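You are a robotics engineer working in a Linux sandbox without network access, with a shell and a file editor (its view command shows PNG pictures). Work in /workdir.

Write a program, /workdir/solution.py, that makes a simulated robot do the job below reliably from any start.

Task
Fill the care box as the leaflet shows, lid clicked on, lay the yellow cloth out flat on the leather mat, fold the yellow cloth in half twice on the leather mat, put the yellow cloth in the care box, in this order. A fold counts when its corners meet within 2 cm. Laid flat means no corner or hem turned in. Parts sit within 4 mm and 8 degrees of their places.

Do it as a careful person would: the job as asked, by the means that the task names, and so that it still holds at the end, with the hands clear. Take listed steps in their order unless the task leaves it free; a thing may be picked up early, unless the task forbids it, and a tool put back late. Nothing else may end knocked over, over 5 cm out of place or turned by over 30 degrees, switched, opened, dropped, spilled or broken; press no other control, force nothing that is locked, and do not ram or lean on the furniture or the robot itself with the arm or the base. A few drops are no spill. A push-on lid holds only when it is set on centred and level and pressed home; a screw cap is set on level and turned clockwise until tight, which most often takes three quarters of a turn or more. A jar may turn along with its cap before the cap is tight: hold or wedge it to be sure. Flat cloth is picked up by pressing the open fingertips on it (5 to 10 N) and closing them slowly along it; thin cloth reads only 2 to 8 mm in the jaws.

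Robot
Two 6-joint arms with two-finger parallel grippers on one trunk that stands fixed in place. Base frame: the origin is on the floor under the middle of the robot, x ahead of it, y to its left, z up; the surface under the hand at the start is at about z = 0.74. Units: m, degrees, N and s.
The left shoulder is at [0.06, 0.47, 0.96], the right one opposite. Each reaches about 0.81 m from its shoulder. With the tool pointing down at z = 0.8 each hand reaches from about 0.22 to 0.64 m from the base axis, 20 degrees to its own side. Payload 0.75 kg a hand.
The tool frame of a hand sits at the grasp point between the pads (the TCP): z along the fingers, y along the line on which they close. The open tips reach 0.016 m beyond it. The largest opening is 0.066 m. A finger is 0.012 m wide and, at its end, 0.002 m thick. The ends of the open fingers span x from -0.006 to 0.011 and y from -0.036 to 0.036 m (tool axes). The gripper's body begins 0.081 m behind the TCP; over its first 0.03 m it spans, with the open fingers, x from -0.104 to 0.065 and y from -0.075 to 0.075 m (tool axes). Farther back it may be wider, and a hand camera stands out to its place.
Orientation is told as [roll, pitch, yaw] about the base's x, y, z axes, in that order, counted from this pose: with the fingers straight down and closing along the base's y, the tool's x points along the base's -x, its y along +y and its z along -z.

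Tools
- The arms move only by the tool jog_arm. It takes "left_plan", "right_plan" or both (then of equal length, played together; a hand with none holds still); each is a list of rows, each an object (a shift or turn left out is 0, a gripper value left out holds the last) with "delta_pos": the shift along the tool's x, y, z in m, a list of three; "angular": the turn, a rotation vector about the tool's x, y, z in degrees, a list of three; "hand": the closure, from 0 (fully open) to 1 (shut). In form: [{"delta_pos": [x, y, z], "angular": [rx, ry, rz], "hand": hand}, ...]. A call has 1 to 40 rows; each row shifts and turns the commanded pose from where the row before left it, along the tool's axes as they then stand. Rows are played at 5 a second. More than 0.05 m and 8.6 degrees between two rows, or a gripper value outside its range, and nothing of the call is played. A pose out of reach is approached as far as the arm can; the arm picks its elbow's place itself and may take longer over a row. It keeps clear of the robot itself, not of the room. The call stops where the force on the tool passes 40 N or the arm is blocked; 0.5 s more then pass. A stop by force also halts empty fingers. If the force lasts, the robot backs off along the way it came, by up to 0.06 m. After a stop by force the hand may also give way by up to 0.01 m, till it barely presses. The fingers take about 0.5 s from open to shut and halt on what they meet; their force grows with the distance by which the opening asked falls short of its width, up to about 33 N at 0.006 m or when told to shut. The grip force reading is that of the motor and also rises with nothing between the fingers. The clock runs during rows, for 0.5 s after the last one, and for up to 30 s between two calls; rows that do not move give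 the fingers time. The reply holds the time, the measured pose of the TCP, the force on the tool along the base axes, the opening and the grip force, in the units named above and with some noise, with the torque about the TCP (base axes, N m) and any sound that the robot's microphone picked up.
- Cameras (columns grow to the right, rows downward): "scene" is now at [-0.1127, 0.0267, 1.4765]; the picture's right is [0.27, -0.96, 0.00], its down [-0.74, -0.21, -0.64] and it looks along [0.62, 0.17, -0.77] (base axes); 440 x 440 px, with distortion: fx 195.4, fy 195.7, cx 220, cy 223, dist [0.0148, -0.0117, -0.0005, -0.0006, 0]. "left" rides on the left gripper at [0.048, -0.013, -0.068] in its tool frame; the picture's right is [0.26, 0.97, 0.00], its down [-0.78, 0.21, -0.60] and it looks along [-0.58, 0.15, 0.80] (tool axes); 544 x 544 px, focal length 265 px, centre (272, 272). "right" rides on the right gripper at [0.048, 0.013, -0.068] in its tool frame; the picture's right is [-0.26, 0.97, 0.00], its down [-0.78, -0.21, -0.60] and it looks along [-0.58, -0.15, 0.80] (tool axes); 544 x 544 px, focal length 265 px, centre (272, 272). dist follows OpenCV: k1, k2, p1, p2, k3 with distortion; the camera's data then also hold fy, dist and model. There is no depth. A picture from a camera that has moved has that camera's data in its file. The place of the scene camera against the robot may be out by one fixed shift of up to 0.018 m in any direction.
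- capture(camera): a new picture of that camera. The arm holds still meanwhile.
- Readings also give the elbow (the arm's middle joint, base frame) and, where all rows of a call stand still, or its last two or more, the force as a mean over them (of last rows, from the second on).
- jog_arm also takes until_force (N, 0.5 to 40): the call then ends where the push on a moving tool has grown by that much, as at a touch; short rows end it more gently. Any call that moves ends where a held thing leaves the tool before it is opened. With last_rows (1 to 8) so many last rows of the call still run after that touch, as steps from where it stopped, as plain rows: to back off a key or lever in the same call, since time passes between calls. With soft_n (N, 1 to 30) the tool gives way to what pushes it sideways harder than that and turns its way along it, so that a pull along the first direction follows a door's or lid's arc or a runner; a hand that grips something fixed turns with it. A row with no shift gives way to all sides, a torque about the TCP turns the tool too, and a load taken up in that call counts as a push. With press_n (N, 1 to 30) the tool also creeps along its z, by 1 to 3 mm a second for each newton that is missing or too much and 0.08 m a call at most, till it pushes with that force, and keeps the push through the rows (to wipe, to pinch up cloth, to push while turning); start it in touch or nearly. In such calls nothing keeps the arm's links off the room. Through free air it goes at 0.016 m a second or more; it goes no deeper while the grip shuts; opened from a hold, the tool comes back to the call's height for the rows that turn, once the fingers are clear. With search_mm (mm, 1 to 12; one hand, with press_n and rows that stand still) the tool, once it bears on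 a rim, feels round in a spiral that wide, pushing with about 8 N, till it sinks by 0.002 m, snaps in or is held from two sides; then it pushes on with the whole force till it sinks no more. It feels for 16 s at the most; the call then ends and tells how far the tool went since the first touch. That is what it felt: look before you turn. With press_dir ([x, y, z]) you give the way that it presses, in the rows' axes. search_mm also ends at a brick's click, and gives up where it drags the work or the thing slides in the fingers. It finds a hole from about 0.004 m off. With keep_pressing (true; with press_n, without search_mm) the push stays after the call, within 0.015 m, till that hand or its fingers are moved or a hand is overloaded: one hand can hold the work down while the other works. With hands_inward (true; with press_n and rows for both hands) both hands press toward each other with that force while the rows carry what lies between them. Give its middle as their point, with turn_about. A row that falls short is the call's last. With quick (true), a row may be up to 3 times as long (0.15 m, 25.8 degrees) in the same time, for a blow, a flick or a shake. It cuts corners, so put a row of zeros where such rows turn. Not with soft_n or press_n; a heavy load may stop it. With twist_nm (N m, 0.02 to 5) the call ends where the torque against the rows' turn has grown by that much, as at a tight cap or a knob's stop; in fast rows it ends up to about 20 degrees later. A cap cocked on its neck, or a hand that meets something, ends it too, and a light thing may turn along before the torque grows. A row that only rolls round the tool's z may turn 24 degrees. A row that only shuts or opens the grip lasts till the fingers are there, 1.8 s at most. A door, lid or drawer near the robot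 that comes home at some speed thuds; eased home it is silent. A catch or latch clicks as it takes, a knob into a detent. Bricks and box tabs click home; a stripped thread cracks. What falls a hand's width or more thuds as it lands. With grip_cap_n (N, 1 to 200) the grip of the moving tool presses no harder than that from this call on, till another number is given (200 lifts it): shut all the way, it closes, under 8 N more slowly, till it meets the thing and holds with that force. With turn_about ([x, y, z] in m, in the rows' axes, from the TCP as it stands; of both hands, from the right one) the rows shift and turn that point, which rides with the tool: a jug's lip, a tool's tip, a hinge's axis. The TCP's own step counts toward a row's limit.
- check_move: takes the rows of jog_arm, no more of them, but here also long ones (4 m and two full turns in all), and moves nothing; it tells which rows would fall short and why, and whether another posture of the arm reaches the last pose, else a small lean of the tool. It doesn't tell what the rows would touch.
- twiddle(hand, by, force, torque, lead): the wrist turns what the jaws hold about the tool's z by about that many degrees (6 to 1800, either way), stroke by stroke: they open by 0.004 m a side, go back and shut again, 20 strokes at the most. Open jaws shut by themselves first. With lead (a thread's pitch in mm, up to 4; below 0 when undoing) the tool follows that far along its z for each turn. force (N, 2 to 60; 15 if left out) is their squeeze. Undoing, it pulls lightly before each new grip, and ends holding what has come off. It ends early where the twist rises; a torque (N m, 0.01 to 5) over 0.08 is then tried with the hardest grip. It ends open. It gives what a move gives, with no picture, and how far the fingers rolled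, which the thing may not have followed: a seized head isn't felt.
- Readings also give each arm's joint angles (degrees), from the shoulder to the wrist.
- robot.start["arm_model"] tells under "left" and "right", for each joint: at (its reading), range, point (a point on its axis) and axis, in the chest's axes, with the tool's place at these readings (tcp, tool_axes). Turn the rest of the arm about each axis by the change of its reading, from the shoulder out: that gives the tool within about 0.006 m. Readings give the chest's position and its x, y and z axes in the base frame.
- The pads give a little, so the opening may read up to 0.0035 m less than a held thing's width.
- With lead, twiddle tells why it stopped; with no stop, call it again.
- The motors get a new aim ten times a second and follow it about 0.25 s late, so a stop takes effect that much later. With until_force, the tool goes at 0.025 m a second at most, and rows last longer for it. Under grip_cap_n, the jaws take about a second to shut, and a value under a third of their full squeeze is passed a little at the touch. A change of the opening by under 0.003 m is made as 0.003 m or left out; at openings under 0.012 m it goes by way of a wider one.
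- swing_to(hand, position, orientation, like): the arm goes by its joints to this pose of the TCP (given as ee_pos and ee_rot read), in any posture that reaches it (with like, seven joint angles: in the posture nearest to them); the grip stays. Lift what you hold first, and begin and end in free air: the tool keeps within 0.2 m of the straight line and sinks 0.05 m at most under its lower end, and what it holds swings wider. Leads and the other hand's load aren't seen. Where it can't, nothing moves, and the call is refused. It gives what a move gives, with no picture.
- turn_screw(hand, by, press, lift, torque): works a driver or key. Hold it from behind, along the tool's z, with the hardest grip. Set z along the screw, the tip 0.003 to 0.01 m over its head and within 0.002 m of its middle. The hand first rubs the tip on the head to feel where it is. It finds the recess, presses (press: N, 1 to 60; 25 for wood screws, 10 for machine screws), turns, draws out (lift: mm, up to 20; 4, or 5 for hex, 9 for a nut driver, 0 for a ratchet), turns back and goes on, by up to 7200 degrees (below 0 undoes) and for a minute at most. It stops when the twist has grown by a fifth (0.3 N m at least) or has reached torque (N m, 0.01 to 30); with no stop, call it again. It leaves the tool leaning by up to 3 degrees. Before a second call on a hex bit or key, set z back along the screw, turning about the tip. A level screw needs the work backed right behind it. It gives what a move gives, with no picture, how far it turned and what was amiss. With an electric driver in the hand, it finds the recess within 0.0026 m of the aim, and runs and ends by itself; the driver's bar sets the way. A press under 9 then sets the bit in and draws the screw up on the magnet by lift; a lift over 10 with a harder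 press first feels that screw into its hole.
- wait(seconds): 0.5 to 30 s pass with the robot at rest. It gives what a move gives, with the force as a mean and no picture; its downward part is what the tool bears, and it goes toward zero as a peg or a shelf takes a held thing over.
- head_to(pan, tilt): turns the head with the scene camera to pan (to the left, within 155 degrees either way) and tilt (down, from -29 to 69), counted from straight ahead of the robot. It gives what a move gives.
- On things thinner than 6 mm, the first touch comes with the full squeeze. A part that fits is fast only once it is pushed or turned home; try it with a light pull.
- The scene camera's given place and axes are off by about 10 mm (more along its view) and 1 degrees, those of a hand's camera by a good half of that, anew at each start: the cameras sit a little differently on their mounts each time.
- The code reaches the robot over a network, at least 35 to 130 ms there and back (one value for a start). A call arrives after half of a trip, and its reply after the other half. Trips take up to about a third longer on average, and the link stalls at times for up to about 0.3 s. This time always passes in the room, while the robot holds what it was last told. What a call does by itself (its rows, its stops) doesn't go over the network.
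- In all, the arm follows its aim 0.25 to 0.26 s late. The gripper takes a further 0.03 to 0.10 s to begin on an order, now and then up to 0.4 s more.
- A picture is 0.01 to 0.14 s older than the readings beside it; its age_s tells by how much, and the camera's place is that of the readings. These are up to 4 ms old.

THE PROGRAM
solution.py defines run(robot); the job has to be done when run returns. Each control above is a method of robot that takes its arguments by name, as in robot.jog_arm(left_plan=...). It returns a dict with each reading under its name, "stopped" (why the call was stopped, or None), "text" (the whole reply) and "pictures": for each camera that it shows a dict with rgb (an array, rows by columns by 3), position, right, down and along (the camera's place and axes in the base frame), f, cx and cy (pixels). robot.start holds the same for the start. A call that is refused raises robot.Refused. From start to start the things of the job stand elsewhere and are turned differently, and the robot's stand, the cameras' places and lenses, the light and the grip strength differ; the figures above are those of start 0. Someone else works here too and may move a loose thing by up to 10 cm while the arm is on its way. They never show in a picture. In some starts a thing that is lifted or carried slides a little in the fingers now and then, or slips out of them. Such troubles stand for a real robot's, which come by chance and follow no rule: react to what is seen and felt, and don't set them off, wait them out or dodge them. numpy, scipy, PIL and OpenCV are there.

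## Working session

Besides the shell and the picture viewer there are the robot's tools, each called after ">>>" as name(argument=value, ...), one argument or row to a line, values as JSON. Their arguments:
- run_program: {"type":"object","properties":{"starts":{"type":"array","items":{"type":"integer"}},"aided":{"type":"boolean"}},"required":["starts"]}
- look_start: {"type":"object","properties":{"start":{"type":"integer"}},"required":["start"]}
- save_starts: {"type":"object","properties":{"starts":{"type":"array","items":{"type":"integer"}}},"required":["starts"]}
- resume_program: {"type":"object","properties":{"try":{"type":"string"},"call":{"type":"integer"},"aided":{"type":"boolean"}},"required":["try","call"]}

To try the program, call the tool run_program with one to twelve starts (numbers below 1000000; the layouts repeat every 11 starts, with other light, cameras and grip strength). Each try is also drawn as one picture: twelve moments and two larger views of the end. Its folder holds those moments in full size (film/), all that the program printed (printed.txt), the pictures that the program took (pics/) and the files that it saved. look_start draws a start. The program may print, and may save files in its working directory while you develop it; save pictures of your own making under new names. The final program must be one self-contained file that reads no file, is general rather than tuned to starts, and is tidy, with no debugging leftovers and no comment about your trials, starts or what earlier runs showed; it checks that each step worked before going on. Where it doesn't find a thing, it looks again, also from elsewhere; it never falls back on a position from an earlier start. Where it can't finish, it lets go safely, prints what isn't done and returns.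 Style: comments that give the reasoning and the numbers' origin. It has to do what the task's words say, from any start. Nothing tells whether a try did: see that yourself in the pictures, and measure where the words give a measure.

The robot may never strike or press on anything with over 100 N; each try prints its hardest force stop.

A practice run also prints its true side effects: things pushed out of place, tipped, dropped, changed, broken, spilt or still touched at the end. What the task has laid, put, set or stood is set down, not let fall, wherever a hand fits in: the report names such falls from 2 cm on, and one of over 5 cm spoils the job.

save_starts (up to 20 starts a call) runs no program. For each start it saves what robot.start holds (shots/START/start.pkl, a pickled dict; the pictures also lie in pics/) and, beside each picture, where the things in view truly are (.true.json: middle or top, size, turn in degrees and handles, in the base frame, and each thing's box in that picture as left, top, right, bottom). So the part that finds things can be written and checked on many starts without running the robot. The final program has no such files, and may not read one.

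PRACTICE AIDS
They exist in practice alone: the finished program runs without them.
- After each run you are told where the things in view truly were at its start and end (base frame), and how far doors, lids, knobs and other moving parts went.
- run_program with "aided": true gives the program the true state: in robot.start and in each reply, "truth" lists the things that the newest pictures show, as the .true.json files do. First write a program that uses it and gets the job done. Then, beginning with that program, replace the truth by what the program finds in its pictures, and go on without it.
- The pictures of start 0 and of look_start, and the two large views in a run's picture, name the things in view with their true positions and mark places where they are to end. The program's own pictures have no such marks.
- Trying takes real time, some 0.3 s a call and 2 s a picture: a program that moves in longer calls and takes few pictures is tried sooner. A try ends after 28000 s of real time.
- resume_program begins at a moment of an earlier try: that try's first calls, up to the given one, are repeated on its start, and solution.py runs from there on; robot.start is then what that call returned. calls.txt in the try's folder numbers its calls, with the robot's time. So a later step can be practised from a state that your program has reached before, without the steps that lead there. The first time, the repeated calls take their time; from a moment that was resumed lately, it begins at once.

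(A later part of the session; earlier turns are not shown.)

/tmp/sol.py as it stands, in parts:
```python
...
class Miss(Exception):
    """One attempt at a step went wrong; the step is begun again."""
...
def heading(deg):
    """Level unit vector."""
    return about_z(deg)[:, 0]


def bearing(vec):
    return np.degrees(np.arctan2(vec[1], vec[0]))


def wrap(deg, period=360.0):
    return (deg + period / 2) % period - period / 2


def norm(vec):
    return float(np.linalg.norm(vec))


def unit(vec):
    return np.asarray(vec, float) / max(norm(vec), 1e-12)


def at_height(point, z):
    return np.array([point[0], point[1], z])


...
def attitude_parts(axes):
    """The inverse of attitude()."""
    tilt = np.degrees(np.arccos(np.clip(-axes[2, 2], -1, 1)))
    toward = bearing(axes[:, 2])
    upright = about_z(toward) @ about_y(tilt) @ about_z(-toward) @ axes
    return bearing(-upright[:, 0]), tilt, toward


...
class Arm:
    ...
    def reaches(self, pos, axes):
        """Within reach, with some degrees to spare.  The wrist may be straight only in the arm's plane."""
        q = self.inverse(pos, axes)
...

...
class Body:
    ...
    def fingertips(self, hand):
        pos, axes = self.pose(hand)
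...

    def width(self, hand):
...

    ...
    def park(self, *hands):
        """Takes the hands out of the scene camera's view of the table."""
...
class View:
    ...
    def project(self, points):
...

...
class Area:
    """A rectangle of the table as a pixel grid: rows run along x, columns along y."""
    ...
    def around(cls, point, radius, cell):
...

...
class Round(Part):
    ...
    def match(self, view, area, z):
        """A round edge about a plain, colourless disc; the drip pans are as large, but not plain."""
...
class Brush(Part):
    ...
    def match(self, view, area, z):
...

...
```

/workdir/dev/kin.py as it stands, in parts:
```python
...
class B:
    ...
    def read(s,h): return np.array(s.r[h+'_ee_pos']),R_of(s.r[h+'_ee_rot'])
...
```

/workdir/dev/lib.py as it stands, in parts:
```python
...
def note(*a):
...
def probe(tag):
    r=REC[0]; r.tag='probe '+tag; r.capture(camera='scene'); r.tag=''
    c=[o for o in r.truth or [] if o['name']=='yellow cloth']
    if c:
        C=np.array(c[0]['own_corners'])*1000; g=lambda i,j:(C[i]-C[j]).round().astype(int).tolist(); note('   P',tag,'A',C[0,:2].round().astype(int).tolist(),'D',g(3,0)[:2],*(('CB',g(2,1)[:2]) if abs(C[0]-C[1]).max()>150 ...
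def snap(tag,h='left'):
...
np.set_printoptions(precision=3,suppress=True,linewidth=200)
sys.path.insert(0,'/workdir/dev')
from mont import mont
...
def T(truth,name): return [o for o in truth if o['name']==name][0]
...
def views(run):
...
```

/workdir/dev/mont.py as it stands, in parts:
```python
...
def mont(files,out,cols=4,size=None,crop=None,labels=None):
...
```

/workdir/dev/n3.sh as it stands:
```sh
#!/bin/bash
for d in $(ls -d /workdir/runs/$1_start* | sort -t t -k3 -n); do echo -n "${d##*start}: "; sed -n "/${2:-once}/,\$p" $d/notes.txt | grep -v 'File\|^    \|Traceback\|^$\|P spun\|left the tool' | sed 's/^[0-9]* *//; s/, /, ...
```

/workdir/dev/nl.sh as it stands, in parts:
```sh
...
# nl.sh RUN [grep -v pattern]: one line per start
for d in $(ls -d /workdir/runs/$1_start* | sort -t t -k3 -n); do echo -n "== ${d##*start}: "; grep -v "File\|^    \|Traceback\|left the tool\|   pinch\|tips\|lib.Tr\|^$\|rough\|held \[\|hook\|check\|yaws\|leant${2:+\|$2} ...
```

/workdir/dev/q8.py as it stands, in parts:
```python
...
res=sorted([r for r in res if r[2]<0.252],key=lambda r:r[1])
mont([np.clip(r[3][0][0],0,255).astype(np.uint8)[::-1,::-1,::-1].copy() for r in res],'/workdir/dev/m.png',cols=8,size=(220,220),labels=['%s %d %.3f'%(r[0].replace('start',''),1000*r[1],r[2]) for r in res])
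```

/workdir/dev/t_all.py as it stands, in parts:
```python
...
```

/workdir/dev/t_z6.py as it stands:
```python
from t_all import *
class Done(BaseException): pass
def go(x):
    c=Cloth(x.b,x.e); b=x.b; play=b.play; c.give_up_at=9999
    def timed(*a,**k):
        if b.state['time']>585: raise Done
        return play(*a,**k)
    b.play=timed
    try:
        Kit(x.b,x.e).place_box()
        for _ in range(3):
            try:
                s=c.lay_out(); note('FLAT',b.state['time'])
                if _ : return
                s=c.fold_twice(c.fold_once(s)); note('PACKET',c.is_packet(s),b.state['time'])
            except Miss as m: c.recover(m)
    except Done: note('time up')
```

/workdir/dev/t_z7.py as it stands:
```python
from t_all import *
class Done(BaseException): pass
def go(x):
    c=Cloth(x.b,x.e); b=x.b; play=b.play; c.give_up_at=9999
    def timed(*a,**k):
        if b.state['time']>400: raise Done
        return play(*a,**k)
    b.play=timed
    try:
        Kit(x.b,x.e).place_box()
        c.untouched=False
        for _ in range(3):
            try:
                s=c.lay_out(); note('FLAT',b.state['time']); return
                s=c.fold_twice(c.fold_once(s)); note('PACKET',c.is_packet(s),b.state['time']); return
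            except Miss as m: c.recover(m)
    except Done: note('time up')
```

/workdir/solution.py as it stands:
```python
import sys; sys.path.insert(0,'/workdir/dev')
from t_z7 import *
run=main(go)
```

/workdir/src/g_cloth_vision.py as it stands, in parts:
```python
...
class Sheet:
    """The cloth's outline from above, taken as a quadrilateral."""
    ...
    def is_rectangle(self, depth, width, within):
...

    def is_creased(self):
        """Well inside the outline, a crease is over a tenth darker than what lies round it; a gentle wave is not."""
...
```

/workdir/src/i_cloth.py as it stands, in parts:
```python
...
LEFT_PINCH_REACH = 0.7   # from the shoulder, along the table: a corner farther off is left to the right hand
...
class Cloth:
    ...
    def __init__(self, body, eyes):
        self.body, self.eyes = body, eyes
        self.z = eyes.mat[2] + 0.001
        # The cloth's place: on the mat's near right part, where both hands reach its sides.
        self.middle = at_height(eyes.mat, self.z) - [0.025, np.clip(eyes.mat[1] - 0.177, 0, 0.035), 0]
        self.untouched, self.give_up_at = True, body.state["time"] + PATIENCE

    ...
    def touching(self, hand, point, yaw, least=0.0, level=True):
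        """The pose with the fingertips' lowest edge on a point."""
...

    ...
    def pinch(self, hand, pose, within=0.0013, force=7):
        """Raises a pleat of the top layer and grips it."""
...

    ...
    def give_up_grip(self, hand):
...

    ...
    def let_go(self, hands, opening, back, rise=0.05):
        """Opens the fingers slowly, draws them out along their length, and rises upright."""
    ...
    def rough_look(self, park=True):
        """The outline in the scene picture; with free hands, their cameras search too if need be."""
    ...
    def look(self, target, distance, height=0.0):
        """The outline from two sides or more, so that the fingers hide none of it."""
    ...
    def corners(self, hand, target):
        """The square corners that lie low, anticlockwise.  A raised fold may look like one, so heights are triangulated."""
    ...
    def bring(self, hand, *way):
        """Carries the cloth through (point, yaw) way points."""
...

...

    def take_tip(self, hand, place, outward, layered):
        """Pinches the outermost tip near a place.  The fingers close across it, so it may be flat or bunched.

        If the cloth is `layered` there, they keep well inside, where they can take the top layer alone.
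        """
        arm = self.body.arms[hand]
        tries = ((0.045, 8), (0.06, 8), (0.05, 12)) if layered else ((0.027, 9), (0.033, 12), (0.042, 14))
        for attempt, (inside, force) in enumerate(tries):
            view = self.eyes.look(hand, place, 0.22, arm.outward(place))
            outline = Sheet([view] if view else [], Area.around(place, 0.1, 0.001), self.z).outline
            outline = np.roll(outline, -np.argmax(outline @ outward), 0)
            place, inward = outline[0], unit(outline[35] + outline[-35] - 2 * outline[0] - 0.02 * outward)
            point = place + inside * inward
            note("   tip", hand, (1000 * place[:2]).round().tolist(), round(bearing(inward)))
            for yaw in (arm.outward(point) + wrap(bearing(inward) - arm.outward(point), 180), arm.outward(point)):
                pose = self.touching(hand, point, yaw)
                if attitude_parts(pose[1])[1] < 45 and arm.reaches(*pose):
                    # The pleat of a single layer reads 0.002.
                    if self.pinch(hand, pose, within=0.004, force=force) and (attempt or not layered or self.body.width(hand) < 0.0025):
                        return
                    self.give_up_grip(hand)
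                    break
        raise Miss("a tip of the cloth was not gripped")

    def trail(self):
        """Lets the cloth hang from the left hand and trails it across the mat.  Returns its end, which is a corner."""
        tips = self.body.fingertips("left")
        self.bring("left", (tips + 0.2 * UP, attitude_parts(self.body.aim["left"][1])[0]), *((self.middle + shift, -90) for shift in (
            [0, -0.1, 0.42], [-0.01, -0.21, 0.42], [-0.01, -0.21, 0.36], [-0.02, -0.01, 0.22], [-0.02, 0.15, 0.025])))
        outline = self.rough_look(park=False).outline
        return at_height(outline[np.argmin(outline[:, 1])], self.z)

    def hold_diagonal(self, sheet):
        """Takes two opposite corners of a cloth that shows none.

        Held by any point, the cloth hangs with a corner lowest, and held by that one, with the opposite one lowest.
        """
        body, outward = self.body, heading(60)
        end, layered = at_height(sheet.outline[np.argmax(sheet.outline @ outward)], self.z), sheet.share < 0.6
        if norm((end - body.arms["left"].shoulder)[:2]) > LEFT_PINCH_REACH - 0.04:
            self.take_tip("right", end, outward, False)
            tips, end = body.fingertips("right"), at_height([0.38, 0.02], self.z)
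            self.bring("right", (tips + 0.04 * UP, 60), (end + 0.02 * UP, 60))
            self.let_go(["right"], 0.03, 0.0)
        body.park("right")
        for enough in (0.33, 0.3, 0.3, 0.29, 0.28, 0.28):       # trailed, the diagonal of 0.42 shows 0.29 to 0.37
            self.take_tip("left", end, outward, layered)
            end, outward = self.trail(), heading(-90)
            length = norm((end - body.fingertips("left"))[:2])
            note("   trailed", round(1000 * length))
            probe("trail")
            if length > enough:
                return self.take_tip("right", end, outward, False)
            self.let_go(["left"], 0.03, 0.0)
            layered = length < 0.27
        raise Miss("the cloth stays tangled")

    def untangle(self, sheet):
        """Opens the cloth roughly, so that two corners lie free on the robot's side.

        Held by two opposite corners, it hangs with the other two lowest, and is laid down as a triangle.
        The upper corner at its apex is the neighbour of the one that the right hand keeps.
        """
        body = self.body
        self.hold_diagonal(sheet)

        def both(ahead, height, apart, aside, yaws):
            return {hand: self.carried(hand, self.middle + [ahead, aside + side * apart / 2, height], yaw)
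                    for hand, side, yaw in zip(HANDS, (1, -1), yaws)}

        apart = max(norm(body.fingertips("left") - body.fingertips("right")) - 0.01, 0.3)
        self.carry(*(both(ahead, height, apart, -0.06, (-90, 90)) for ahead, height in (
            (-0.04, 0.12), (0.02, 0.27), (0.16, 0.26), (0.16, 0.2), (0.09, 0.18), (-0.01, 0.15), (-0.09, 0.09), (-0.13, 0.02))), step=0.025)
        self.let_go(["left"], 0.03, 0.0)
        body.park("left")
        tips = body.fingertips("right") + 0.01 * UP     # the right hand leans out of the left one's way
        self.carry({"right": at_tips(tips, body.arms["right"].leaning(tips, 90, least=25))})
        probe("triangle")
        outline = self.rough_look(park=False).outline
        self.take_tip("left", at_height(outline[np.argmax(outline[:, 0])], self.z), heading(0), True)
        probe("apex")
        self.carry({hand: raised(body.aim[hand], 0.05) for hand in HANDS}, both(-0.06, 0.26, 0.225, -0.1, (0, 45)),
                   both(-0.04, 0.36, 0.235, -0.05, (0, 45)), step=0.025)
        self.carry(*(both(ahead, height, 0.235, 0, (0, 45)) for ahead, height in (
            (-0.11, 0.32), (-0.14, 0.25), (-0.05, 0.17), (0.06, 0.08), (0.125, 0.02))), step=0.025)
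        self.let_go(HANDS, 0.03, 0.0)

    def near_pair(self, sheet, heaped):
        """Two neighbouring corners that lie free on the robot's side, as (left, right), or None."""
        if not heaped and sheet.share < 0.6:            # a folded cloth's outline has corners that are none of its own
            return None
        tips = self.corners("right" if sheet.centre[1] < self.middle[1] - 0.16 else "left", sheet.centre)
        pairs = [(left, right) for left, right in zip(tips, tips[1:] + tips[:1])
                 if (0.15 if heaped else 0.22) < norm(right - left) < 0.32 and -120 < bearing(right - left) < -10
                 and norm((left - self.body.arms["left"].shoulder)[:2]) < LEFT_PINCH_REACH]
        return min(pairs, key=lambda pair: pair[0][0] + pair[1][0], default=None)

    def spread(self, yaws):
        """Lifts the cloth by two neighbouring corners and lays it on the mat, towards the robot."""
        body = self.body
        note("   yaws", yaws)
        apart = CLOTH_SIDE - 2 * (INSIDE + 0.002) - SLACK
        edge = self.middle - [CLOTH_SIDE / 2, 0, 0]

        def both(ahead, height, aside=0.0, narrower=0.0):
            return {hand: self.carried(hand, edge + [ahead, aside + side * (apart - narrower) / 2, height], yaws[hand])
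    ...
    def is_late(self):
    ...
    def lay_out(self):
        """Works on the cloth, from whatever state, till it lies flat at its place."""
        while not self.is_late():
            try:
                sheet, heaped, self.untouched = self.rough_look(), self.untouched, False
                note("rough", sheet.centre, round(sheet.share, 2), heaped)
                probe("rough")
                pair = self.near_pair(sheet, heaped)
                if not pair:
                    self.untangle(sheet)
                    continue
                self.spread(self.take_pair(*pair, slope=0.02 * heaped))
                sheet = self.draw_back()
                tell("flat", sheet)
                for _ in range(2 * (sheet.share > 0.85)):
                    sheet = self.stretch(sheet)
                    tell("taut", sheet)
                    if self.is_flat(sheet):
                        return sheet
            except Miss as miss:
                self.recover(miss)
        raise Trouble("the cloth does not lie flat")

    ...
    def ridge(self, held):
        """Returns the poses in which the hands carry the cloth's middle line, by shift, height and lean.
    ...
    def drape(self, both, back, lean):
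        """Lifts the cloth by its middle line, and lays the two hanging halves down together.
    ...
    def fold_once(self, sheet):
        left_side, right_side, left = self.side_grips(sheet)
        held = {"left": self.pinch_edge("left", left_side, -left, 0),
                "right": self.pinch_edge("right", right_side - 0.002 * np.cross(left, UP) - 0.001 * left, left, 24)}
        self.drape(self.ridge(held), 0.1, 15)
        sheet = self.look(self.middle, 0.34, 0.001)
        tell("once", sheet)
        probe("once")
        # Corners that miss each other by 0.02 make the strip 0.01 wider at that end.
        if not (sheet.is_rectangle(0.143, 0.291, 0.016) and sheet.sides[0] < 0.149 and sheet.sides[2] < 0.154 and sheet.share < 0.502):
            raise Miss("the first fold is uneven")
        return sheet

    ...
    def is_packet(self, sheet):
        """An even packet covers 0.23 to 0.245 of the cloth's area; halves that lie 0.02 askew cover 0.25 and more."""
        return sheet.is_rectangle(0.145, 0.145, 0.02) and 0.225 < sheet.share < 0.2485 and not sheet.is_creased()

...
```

```bash
cd /workdir; for s in 11 12 13 14 15 17 18 19 20 21 27 32; do echo "== $s"; awk '/rough/{p=1} p' runs/167_start$s/notes.txt | sed 's/, /,/g; s/  */ /g; s/^[0-9]* //; s/width 0.0*/w/; s/tip left/L/; s/tip right/R/; s/\.0//g' | cut -c1-60 | grep -v 'crease 0\|pin \|^$\|pinch\|hidden\|P trail\|P rough' | tr '\n' '|'; echo; done
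```

```text
== 11
rough [ 0.394 -0.155 0.748] 0.22 False|L [369,-17] -85|w103|L [375,17] -91|w27|trailed 201|L [409,118] 71|w72|L [436,120] 109|w34|trailed 81|L [450,241] 106|w23|trailed 209|L [407,113] 113|w23|trailed 198|L [427,126] 69|w19|trailed 229|L [326,97] 69|w27|L [339,95] 84|w34|trailed 98|the cloth stays tangled; trying again|rough [0.397 0.326 0.748] 0.2 False|L [449,364] -143|w42|L [465,367] -142|w34|trailed 175|L [393,147] 78|w27|L [388,140] 84|w27|time up|
== 12
rough [ 0.4 -0.152 0.747] 0.21 False|L [375,-17] -86|w77|L [397,-1] -130|w55|trailed 229|L [365,91] 87|w22|trailed 142|L [383,178] 81|w37|L [384,172] 73|w53|trailed 65|L [429,260] 88|w32|L [432,252] 88|w9|trailed 105|L [385,217] 103|w35|L [396,216] 104|w47|trailed 59|L [434,248] 106|w25|L [442,252] 108|w65|trailed 50|the cloth stays tangled; trying again|rough [0.422 0.353 0.747] 0.18 False|L [469,391] -115|w3|L [481,393] -95|w25|trailed 147|time up|
== 13
rough [ 0.402 -0.16 0.747] 0.21 False|L [377,-22] -85|w58|L [392,-30] -138|w|L [384,-33] -115|w23|trailed 216|L [411,96] 101|w2|trailed 215|L [461,103] 88|STOP 165 in row 6 (left hand): the held thing left the tool|w17|trailed 83|L [422,246] 104|w32|L [378,230] 60|w84|trailed 253|L [355,63] 77|w2|trailed 280|L [367,44] 95|w23|trailed 312|R [476,6] 104|time up|
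== 14
rough [ 0.392 -0.154 0.748] 0.22 False|L [369,-17] -84|w35|L [388,-16] -125|w47|trailed 187|L [423,131] 86|w25|L [422,125] 83|w3|trailed 140|L [435,180] 94|w25|L [440,173] 98|w2|trailed 257|L [454,61] 101|w2|trailed 193|L [386,112] 70|w37|L [396,113] 89|w43|trailed 59|L [409,252] 87|w4|L [418,247] 89|w8|trailed 47|the cloth stays tangled; trying again|time up|
== 15
rough [ 0.406 -0.159 0.749] 0.21 False|L [382,-22] -85|w83|L [403,-17] -137|w11|trailed 293|L [452,27] 117|w35|trailed 125|L [493,202] 103|w3|L [507,202] 107|w35|trailed 138|L [422,176] 96|w32|L [399,172] 79|w25|trailed 211|L [381,103] 100|w21|trailed 269|L [336,63] 92|w28|L [328,55] 79|w28|trailed 222|the cloth stays tangled; trying again|rough [0.419 0.254 0.749] 0.27 False|L [439,360] -123|w32|L [433,371] -119|w25|trailed 129|L [393,201] 87|w21|trailed 114|time up|
== 17
rough [ 0.396 -0.155 0.748] 0.21 False|L [374,-17] -84|w37|L [391,-7] -113|w31|trailed 173|L [429,149] 106|w25|L [420,149] 100|w31|trailed 199|L [459,126] 112|w19|trailed 282|L [469,42] 81|w19|trailed 297|R [473,33] 74|w28|P triangle A [305,-77] D [52,190] CB [-101,182] 781|L [408,113] -175|w19|P apex A [305,-78] D [55,180] CB [-112,190] 781|rough [0.471 0.188 0.748] 0.6 False|L [598,302] -128|w19|trailed 251|L [444,72] 90|w22|trailed 225|time up|
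== 18
rough [ 0.403 -0.157 0.746] 0.21 False|L [379,-18] -85|w31|L [409,-16] -144|w|STOP 107 in row 3 (left hand): the held thing left the tool|L [402,-14] -126|w62|trailed 207|L [416,106] 74|w28|L [408,105] 73|w28|trailed 179|L [424,132] 81|w21|trailed 247|L [451,71] 95|w22|trailed 172|L [487,154] 100|w36|L [521,142] 112|w9|trailed 69|L [435,242] 87|w41|L [420,236] 76|w29|trailed 53|time up|
== 19
rough [ 0.393 -0.101 0.749] 0.22 False|L [367,36] -88|w9|L [356,49] -80|w38|trailed 178|L [435,175] 91|w22|trailed 42|L [415,306] 89|w86|L [448,292] 94|w19|trailed 301|R [523,81] 97|R [523,82] 96|R [523,82] 96|a tip of the cloth was not gripped; trying again|rough [0.447 0.238 0.749] 0.37 False|L [430,386] -111|w42|L [424,404] -112|w45|trailed 204|L [415,152] 86|w26|L [420,148] 92|w22|trailed 259|L [409,96] 93|time up|
== 20
rough [ 0.397 -0.156 0.748] 0.21 False|L [375,-20] -83|w32|L [397,-22] -136|w76|trailed 208|L [453,109] 95|w18|trailed 138|L [395,179] 89|w39|L [391,164] 106|w25|trailed 174|L [401,150] 104|w|L [368,145] 97|w|L [344,145] 94|w18|trailed 322|R [418,-13] 86|w21|P triangle A [256,271] D [177,-116] CB [45,-108] 768|L [438,154] -176|w|time up|
== 21
rough [ 0.398 -0.157 0.747] 0.21 False|L [376,-21] -82|w9|L [397,-21] -143|w18|trailed 278|L [411,40] 79|w22|trailed 263|L [416,49] 85|w2|trailed 289|L [342,23] 83|w15|trailed 287|L [353,32] 81|w2|trailed 349|R [454,-42] 79|w25|P triangle A [319,271] D [40,-163] CB [-57,-96] 784|L [369,171] -180|w18|P apex A [312,256] D [46,-141] CB [-57,-91] 786|rough [0.518 0.219 0.747] 0.45 False|L [525,377] -98|w2|trailed 300|time up|
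== 27
rough [ 0.398 -0.154 0.747] 0.21 False|L [376,-18] -85|w83|L [416,-16] -133|w4|trailed 185|L [377,136] 103|w22|trailed 212|L [380,113] 93|w34|L [371,112] 92|w27|trailed 133|L [421,208] 95|w41|L [338,211] 65|w18|trailed 151|L [385,174] 112|w21|trailed 252|L [465,59] 78|w24|trailed 262|the cloth stays tangled; trying again|rough [0.429 0.227 0.747] 0.36 False|L [431,354] -117|STOP 196 in row 6 (left hand): the held thing left the tool|w59|L [457,352] -122|w18|trailed 278|L [392,41] 74|w2|time up|
== 32
rough [ 0.398 -0.156 0.747] 0.21 False|L [373,-19] -85|w76|L [416,-22] -151|w34|trailed 199|L [408,115] 103|w24|trailed 196|L [374,132] 97|w36|L [360,128] 96|w84|trailed 215|L [367,108] 98|w2|trailed 210|L [427,108] 103|w27|L [432,103] 99|w23|trailed 274|L [331,62] 94|w19|trailed 308|R [512,32] 87|w22|P triangle A [378,42] D [-77,-90] CB [100,-159] 778|L [404,58] 169|w19|P apex A [377,36] D [-76,-85] CB [88,-170] 777|SHORT [('left',[547,257,784],[560,294,778]),('right',[525,73|SHORT [('left',[571,330,822],[560,294,828]),('right',[576,30|rough [0.455 0.185 0.747] 0.68 False|tips [[596,283]]|L [586,307] -142|w26|trailed 248|L [386,79] 104|time up|
```

```bash
cd /workdir && cat > dev/k9.py <<'E'
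import sys,re; sys.path.insert(0,'/workdir/dev')
from lib import *
ims=[];lab=[];N=300
for s in sys.argv[2].split(','):
    n=sys.argv[1]+'_start'+s; d,V=views(n); tags=[p['tag'] for p in d['pics']]
    if 'probe apex' not in tags: continue
    i=tags.index('probe apex')
    js=[tags.index('probe triangle'),i]+[j for j in range(i+1,len(tags)) if tags[j]=='probe rough'][:1]
    for j in js+js[-1:]*(3-len(js)):
        p=d['pics'][j]; c=V(j).project(np.array([[0.42,0.15,0.76]]))[0].astype(int)
        im=np.ascontiguousarray(p['rgb'][c[1]-65:c[1]+65,c[0]-65:c[0]+65,::-1])
        ims.append(cv2.resize(im,(N,N),interpolation=cv2.INTER_CUBIC)); lab.append(s+' '+str(p['tag'])[-8:])
        t=T(p['truth'],'yellow cloth') if p.get('truth') else None
        if t: print(s,j,(np.array(t['own_corners'])*1000).round().astype(int).tolist())
mont(ims,'/workdir/dev/m.png',cols=int(sys.argv[3]),size=(N,N),labels=lab)
E
python3 dev/k9.py 167 17,21,32 3; grep -h "SHORT\|not gripped" runs/167_start{32,19}/notes.txt | cut -c1-250
```

```text
17 39 [[305, -77, 762], [403, 113, 759], [302, 295, 773], [357, 113, 743]]
17 42 [[305, -78, 762], [382, 105, 776], [270, 295, 748], [360, 102, 742]]
17 44 [[532, 53, 752], [579, 293, 766], [333, 238, 743], [410, 81, 743]]
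21 41 [[319, 271, 745], [352, 14, 743], [295, -82, 784], [359, 108, 743]]
21 44 [[312, 256, 743], [352, 9, 741], [295, -82, 786], [358, 115, 743]]
21 46 [[513, 346, 743], [571, 136, 743], [507, 45, 743], [459, 182, 744]]
32 28 [[378, 42, 743], [280, 265, 755], [380, 106, 743], [301, -48, 743]]
32 31 [[377, 36, 746], [293, 255, 754], [381, 85, 743], [301, -49, 743]]
32 33 [[593, 280, 743], [330, 289, 754], [395, 34, 743], [540, 71, 743]]
199 SHORT [('left', [547.0, 257.0, 784.0], [560.0, 294.0, 778.0]), ('right', [525.0, 73.0, 785.0], [551.0, 54.0, 777.0])]
202 SHORT [('left', [571.0, 330.0, 822.0], [560.0, 294.0, 828.0]), ('right', [576.0, 30.0, 823.0], [551.0, 54.0, 827.0])]
170 a tip of the cloth was not gripped; trying again
```

View /workdir/dev/m.png

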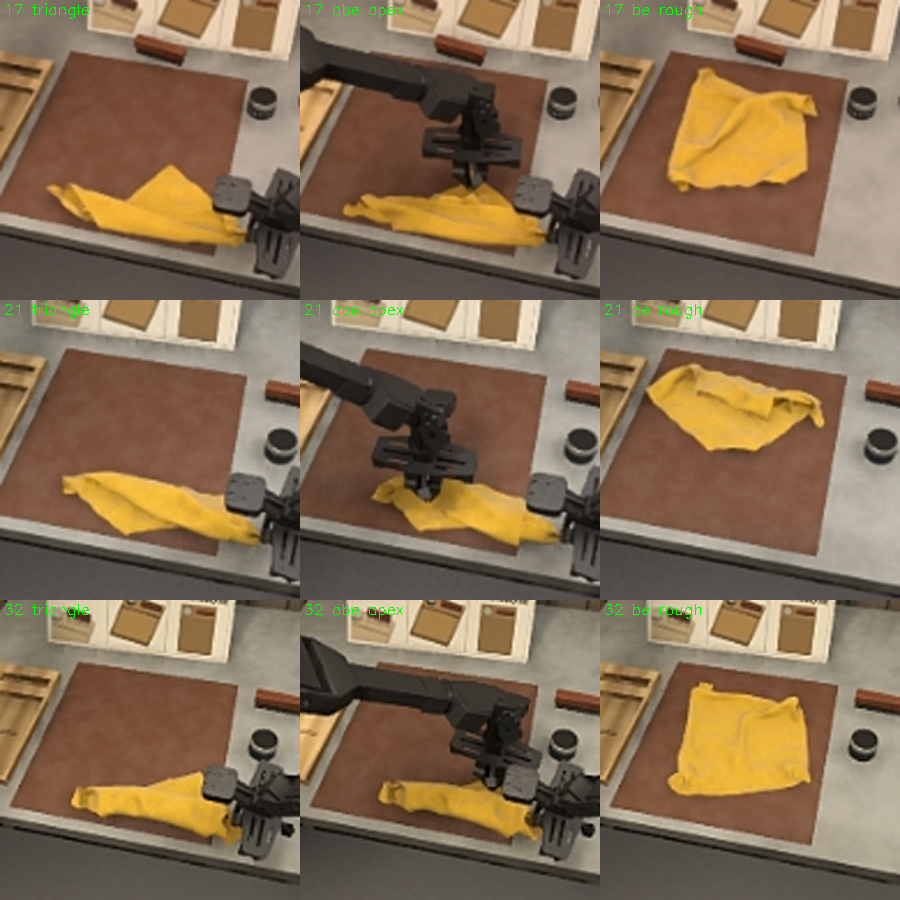

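```bash
cd /workdir && python3 - <<'E'
p='src/i_cloth.py'; s=open(p).read()
def rep(a,b):
    global s
    assert s.count(a)==1,(s.count(a),a); s=s.replace(a,b)
def between(a,b,new):
    global s
    i=s.index(a); j=s.index(b,i); s=s[:i]+new+s[j:]
between('    def take_tip(','    def trail(','''    def take_tip(self, hand, place, outward, layered=False, turn=0):
        """Pinches the outermost tip near a place.  The fingers close across it, so it may be flat or bunched.

        If the cloth is `layered` there, they go farther in till they take the top layer alone, which reads 0.002.
        """
        arm = self.body.arms[hand]
        for inside, force, thickest in (((0.04, 9, 0.0024), (0.06, 8, 0.0024), (0.08, 10, np.inf)) if layered else
                                        ((0.027, 9, np.inf), (0.033, 12, np.inf), (0.042, 14, np.inf))):
            view = self.eyes.look(hand, place, 0.22, arm.outward(place))
            outline = Sheet([view] if view else [], Area.around(place, 0.1, 0.001), self.z).outline
            outline = np.roll(outline, -np.argmax(outline @ outward), 0)
            place, inward = outline[0], unit(outline[35] + outline[-35] - 2 * outline[0] - 0.02 * outward)
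            point = place + inside * inward
            note("   tip", hand, (1000 * place[:2]).round().tolist(), round(bearing(inward)))
            for yaw in (bearing(inward) + turn, bearing(-inward) + turn, arm.outward(point)):
                pose = self.touching(hand, point, wrap(yaw))
                if abs(wrap(yaw - arm.outward(point))) < 150 and attitude_parts(pose[1])[1] < 45 and arm.reaches(*pose):
                    if self.pinch(hand, pose, within=0.004, force=force) and self.body.width(hand) < thickest:
                        return
                    self.give_up_grip(hand)
                    break
        raise Miss("a tip of the cloth was not gripped")

''')
between('    def hold_diagonal(','    def untangle(','''    def hold_diagonal(self, sheet, layered):
        """Takes two opposite corners of a cloth that shows none.

        Held by any point, the cloth hangs with a corner lowest, and held by that one, with the opposite one lowest.
        """
        body, outward = self.body, heading(60)
        end = at_height(sheet.outline[np.argmax(sheet.outline @ outward)], self.z)
        if norm((end - body.arms["left"].shoulder)[:2]) > LEFT_PINCH_REACH - 0.04:
            self.take_tip("right", end, outward)
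            tips, end = body.fingertips("right"), at_height([0.38, 0.02], self.z)
            self.bring("right", (tips + 0.04 * UP, 60), (end + 0.02 * UP, 60))
            self.let_go(["right"], 0.03, 0.0)
        body.park("right")
        for enough in (0.325, 0.305, 0.305, 0.29):      # trailed, the diagonal of 0.42 shows 0.31 to 0.37
            self.take_tip("left", end, outward, layered)
            end, outward, layered = self.trail(), heading(-90), False
            length = norm((end - body.fingertips("left"))[:2])
            note("   trailed", round(1000 * length))
            probe("trail")
            if length > enough:
                return self.take_tip("right", end, outward)
            self.let_go(["left"], 0.03, 0.0)
            if self.is_late():
                break
        raise Miss("the cloth stays tangled")

''')
rep('def untangle(self, sheet):','def untangle(self, sheet, layered):')
rep('self.hold_diagonal(sheet)','self.hold_diagonal(sheet, layered)')
rep('(-0.09, 0.09), (-0.13, 0.02))','(-0.09, 0.09), (-0.14, 0.02))')
rep('heading(0), True)','heading(0), layered=True, turn=180)')
rep('(-0.11, 0.32), (-0.14, 0.25), (-0.05, 0.17), (0.06, 0.08), (0.125, 0.02))','(-0.11, 0.32), (-0.15, 0.25), (-0.07, 0.17), (0.04, 0.08), (0.105, 0.02))')
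between('    def near_pair(','    def spread(','''    def near_pair(self, sheet, heaped):
        """Two neighbouring corners that lie free on the robot's side, as (left, right), or None."""
        if not heaped and sheet.share < 0.58:           # a folded cloth's outline has corners that are none of its own
            return None
        tips = self.corners("right" if sheet.centre[1] < self.middle[1] - 0.16 else "left", sheet.centre)
        pairs = sorted(zip(tips, tips[1:] + tips[:1]), key=lambda pair: pair[0][0] + pair[1][0])
        if not heaped:                                  # a spread cloth's corners may be curled
            pairs.append([at_height(sheet.outline[np.argmax(sheet.outline @ heading(way))], self.z) for way in (135, -135)])
        for left, right in pairs:
            if ((0.15 if heaped else 0.21) < norm(right - left) < 0.32 and -120 < bearing(right - left) < -10
                    and norm((left - self.body.arms["left"].shoulder)[:2]) < LEFT_PINCH_REACH):
                return left, right
        return None

''')
rep('''                sheet, heaped, self.untouched = self.rough_look(), self.untouched, False
''','''                sheet, heaped, folded = self.rough_look(), self.left_as == "heaped", self.left_as == "folded"
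                self.left_as = None
''')
rep("self.untangle(sheet)\n","self.untangle(sheet, folded)\n")
rep('self.untouched, self.give_up_at = True, body','self.left_as, self.give_up_at = "heaped", body')
rep('''        self.drape(self.ridge(held), 0.1, 15)
''','''        self.drape(self.ridge(held), 0.1, 15)
        self.left_as = "folded"
''')
open(p,'w').write(s)
E
sed -i 's/>585/>640/' dev/t_z6.py; sed -i 's/t_z7/t_z6/' solution.py; python3 -c "
import sys; sys.path.insert(0,'/workdir'); import solution"; grep -n untouched src/*.py
python3 - <<'E'
import glob,re
R=[]
for r in (159,160,163,166):
    for d in glob.glob(f'/workdir/runs/{r}_start*'):
        L=open(d+'/notes.txt').read().split('\n'); t=[l for l in L if re.match(r'\d* *twice',l)]
        if t: R.append((int(re.findall(r'\d+',t[0].split('[')[-1])[-1]),d.split('/')[-1],re.sub(r' +',' ',t[0].split('twice')[1]).replace(', ',',')))
for r in sorted(R): print(*r)
E
grep -n "def is_rectangle" -A26 src/g_cloth_vision.py
```

```text
6 160_start22  0.230 [145,141,143,139] [205,196] [98,91,92,95] [392,255] 6 TRUE 0.25 z757 [1,2,2,4,6,6]
8 159_start5  0.243 [145,138,152,140] [207,199] [103,90,102,107] [382,254] -4 TRUE 0.25 z760 [3,4,4,5,7,8]
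9 159_start12  0.241 [147,139,153,138] [210,198] [101,91,97,101] [385,255] 4 TRUE 0.25 z757 [1,3,9,9,9,9]
11 159_start10  0.236 [149,136,148,139] [208,197] [99,88,97,100] [398,244] -3 TRUE 0.25 z758 [1,5,6,7,10,11]
11 159_start16  0.242 [147,137,148,142] [206,200] [102,96,104,98] [390,259] 0 TRUE 0.26 z761 [3,4,4,6,8,11]
11 159_start8  0.246 [148,147,145,142] [210,202] [103,91,103,105] [376,269] 4 TRUE 0.25 z765 [4,4,6,7,7,11]
12 159_start3  0.242 [149,141,142,145] [207,201] [100,90,101,96] [385,256] 2 TRUE 0.26 z758 [4,5,6,7,11,12]
12 166_start9  0.242 [145,142,144,142] [206,199] [102,97,110,102] [385,252] 1 TRUE 0.26 z761 [2,3,4,9,11,12]
13 159_start2  0.244 [146,137,156,140] [209,200] [102,91,93,107] [390,263] 2 TRUE 0.26 z759 [2,5,6,8,11,13]
14 159_start6  0.243 [147,138,150,141] [208,199] [103,100,100,101] [385,266] 2 TRUE 0.26 z763 [4,5,8,9,11,14]
16 160_start33  0.243 [148,142,145,141] [207,201] [96,92,114,98] [388,267] 4 TRUE 0.27 z763 [3,5,11,13,15,16]
17 166_start27  0.245 [147,132,157,141] [209,200] [104,97,107,96] [389,245] 0 TRUE 0.25 z775 [2,3,4,14,15,17]
17 166_start32  0.239 [143,133,151,138] [204,196] [99,100,113,97] [396,250] 0 TRUE 0.25 z757 [4,8,9,10,15,17]
19 160_start28  0.248 [146,142,151,141] [208,202] [100,99,115,99] [387,268] 5 TRUE 0.26 z762 [3,3,6,13,16,19]
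20 166_start2  0.253 [149,136,162,136] [209,204] [102,96,105,103] [412,297] 7 TRUE 0.26 z759 [4,6,12,14,18,20]
20 166_start24  0.244 [137,148,145,143] [201,203] [109,96,108,98] [403,245] 1 TRUE 0.25 z758 [3,7,16,17,19,20]
21 159_start9  0.242 [147,144,139,140] [208,195] [107,93,110,96] [398,264] 2 TRUE 0.25 z760 [8,9,14,16,20,21]
22 163_start1  0.247 [144,131,161,137] [207,199] [108,100,116,99] [386,272] 4 TRUE 0.26 z760 [4,7,13,16,19,22]
22 166_start26  0.246 [148,132,160,139] [210,200] [102,94,112,104] [404,258] 0 TRUE 0.26 z758 [3,3,18,20,21,22]
24 163_start31  0.257 [151,144,161,127] [214,199] [95,85,100,110] [399,258] -4 TRUE 0.27 z760 [4,6,15,19,20,24]
25 159_start0  0.249 [146,130,161,138] [206,202] [111,91,122,102] [389,262] 0 TRUE 0.27 z757 [1,3,23,23,25,25]
25 163_start12  0.250 [146,156,137,141] [209,200] [103,91,131,104] [389,277] 8 TRUE 0.26 z765 [3,6,8,18,22,25]
25 163_start22  0.259 [150,144,141,150] [210,204] [100,92,117,114] [395,263] -2 TRUE 0.27 z760 [10,16,18,19,22,25]
26 159_start11  0.255 [155,141,151,141] [217,199] [95,120,96,96] [405,250] -3 TRUE 0.26 z759 [3,17,18,20,23,26]
26 163_start5  0.257 [148,147,158,126] [213,197] [99,93,115,99] [384,265] 14 TRUE 0.27 z765 [6,13,17,21,21,26]
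27 163_start23  0.264 [149,150,162,127] [217,198] [105,95,119,95] [385,265] 5 TRUE 0.28 z761 [5,14,21,23,26,27]
27 166_start23  0.260 [147,146,139,151] [211,201] [100,91,125,111] [381,259] 2 TRUE 0.27 z762 [8,16,18,20,22,27]
28 160_start23  0.247 [148,137,154,140] [205,205] [103,93,109,98] [391,246] 3 TRUE 0.25 z763 [2,12,14,27,28,28]
30 166_start25  0.245 [146,141,138,141] [205,196] [111,101,117,131] [379,255] 2 TRUE 0.25 z761 [4,9,13,29,30,30]
31 166_start16  0.246 [125,162,139,142] [207,195] [134,130,100,100] [390,251] 4 TRUE 0.25 z768 [7,24,28,28,29,31]
34 163_start16  0.267 [152,145,165,130] [215,204] [100,89,126,94] [381,260] -4 TRUE 0.28 z765 [5,17,20,24,29,34]
34 166_start31  0.256 [152,155,142,140] [206,210] [103,88,111,97] [390,264] 4 TRUE 0.26 z759 [9,21,26,27,29,34]
41 160_start26  0.245 [149,142,162,128] [213,198] [102,90,90,97] [394,250] 4 TRUE 0.26 z785 [7,20,24,30,36,41]
46 160_start31  0.259 [151,134,166,136] [208,208] [109,90,100,98] [398,249] -2 TRUE 0.27 z762 [3,26,29,29,45,46]
49 166_start29  0.249 [143,140,144,134] [193,203] [117,92,124,100] [423,281] 3 TRUE 0.25 z764 [4,18,19,31,48,49]
65 166_start5  0.238 [136,157,162,125] [213,194] [114,107,55,98] [404,261] 4 TRUE 0.24 z782 [2,21,23,56,58,65]
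81 163_start25  0.245 [149,143,143,144] [207,202] [100,92,105,97] [376,279] 9 TRUE 0.26 z763 [5,11,13,76,81,81]
87 160_start25  0.259 [146,155,139,157] [215,207] [99,92,97,98] [388,261] 3 TRUE 0.27 z759 [1,34,34,74,86,87]
150 160_start29  0.275 [146,180,140,144] [208,222] [105,113,90,98] [398,245] -2 TRUE 0.29 z773 [3,88,91,113,150,150]
152 163_start9  0.285 [167,189,140,152] [216,241] [106,95,95,97] [413,254] 12 TRUE 0.29 z773 [4,92,96,110,149,152]
194 163_start29  0.242 [148,142,138,125] [191,199] [115,104,84,96] [395,231] 1 TRUE 0.25 z770 [2,93,107,109,192,194]
93:    def is_rectangle(self, depth, width, within):
94-        return (abs(self.sides - [depth, width, depth, width]).max() < within
95-                and abs(self.diagonals - np.hypot(depth, width)).max() < 1.2 * within)
96-
97-    def is_creased(self):
98-        """Well inside the outline, a crease is over a tenth darker than what lies round it; a gentle wave is not."""
99-        view, area, z = self.view, self.area, self.centre[2]
100-        cloth = np.float32(view.flatten(view.mask("cloth"), area, z) > 0.5)
101-        light = np.float32(cloth * np.log(view.flatten(view.rgb, area, z)[..., 1] + 5.0))
102-        near, far = (cv2.GaussianBlur(light, (0, 0), blur) / (cv2.GaussianBlur(cloth, (0, 0), blur) + 1e-6)
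103-                     for blur in (0.002 / area.cell, 0.008 / area.cell))
104-        depth = area.cell * cv2.distanceTransform(np.uint8(cv2.morphologyEx(cloth, cv2.MORPH_CLOSE, np.ones((9, 9)))), cv2.DIST_L2, 3)
105-        note("   crease", round(float(np.max((far - near)[depth > 0.022], initial=0)), 3))
106-        return (far - near > 0.095)[depth > 0.022].any()
107-
108-    def edge(self, point, outward):
109-        """Where the line through a point leaves the outline, in the direction `outward`."""
110-        near = self.outline[abs(cross(outward, self.outline - point)) < 0.006]
111-        beyond = (near - point) @ outward
112-        if not len(near):
113-            raise Miss("the cloth is out of shape")
114-        return at_height(point, self.centre[2]) + outward * np.median(beyond[beyond > beyond.max() - 0.01])
```

```bash
cd /workdir && python3 - <<'E'
p='src/i_cloth.py'; s=open(p).read()
a="return sheet.is_rectangle(0.145, 0.145, 0.02) and 0.225 < sheet.share < 0.2485 and not sheet.is_creased()"
assert a in s
s=s.replace(a,"return (sheet.is_rectangle(0.145, 0.145, 0.02) and sheet.angles.max() < 123 and 0.225 < sheet.share < 0.2495\n                and not sheet.is_creased())")
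open(p,'w').write(s)
E
sed -i 's/>640/>620/' dev/t_z6.py; python3 -c "
import sys; sys.path.insert(0,'/workdir'); import solution"
```

```text
(no output)
```

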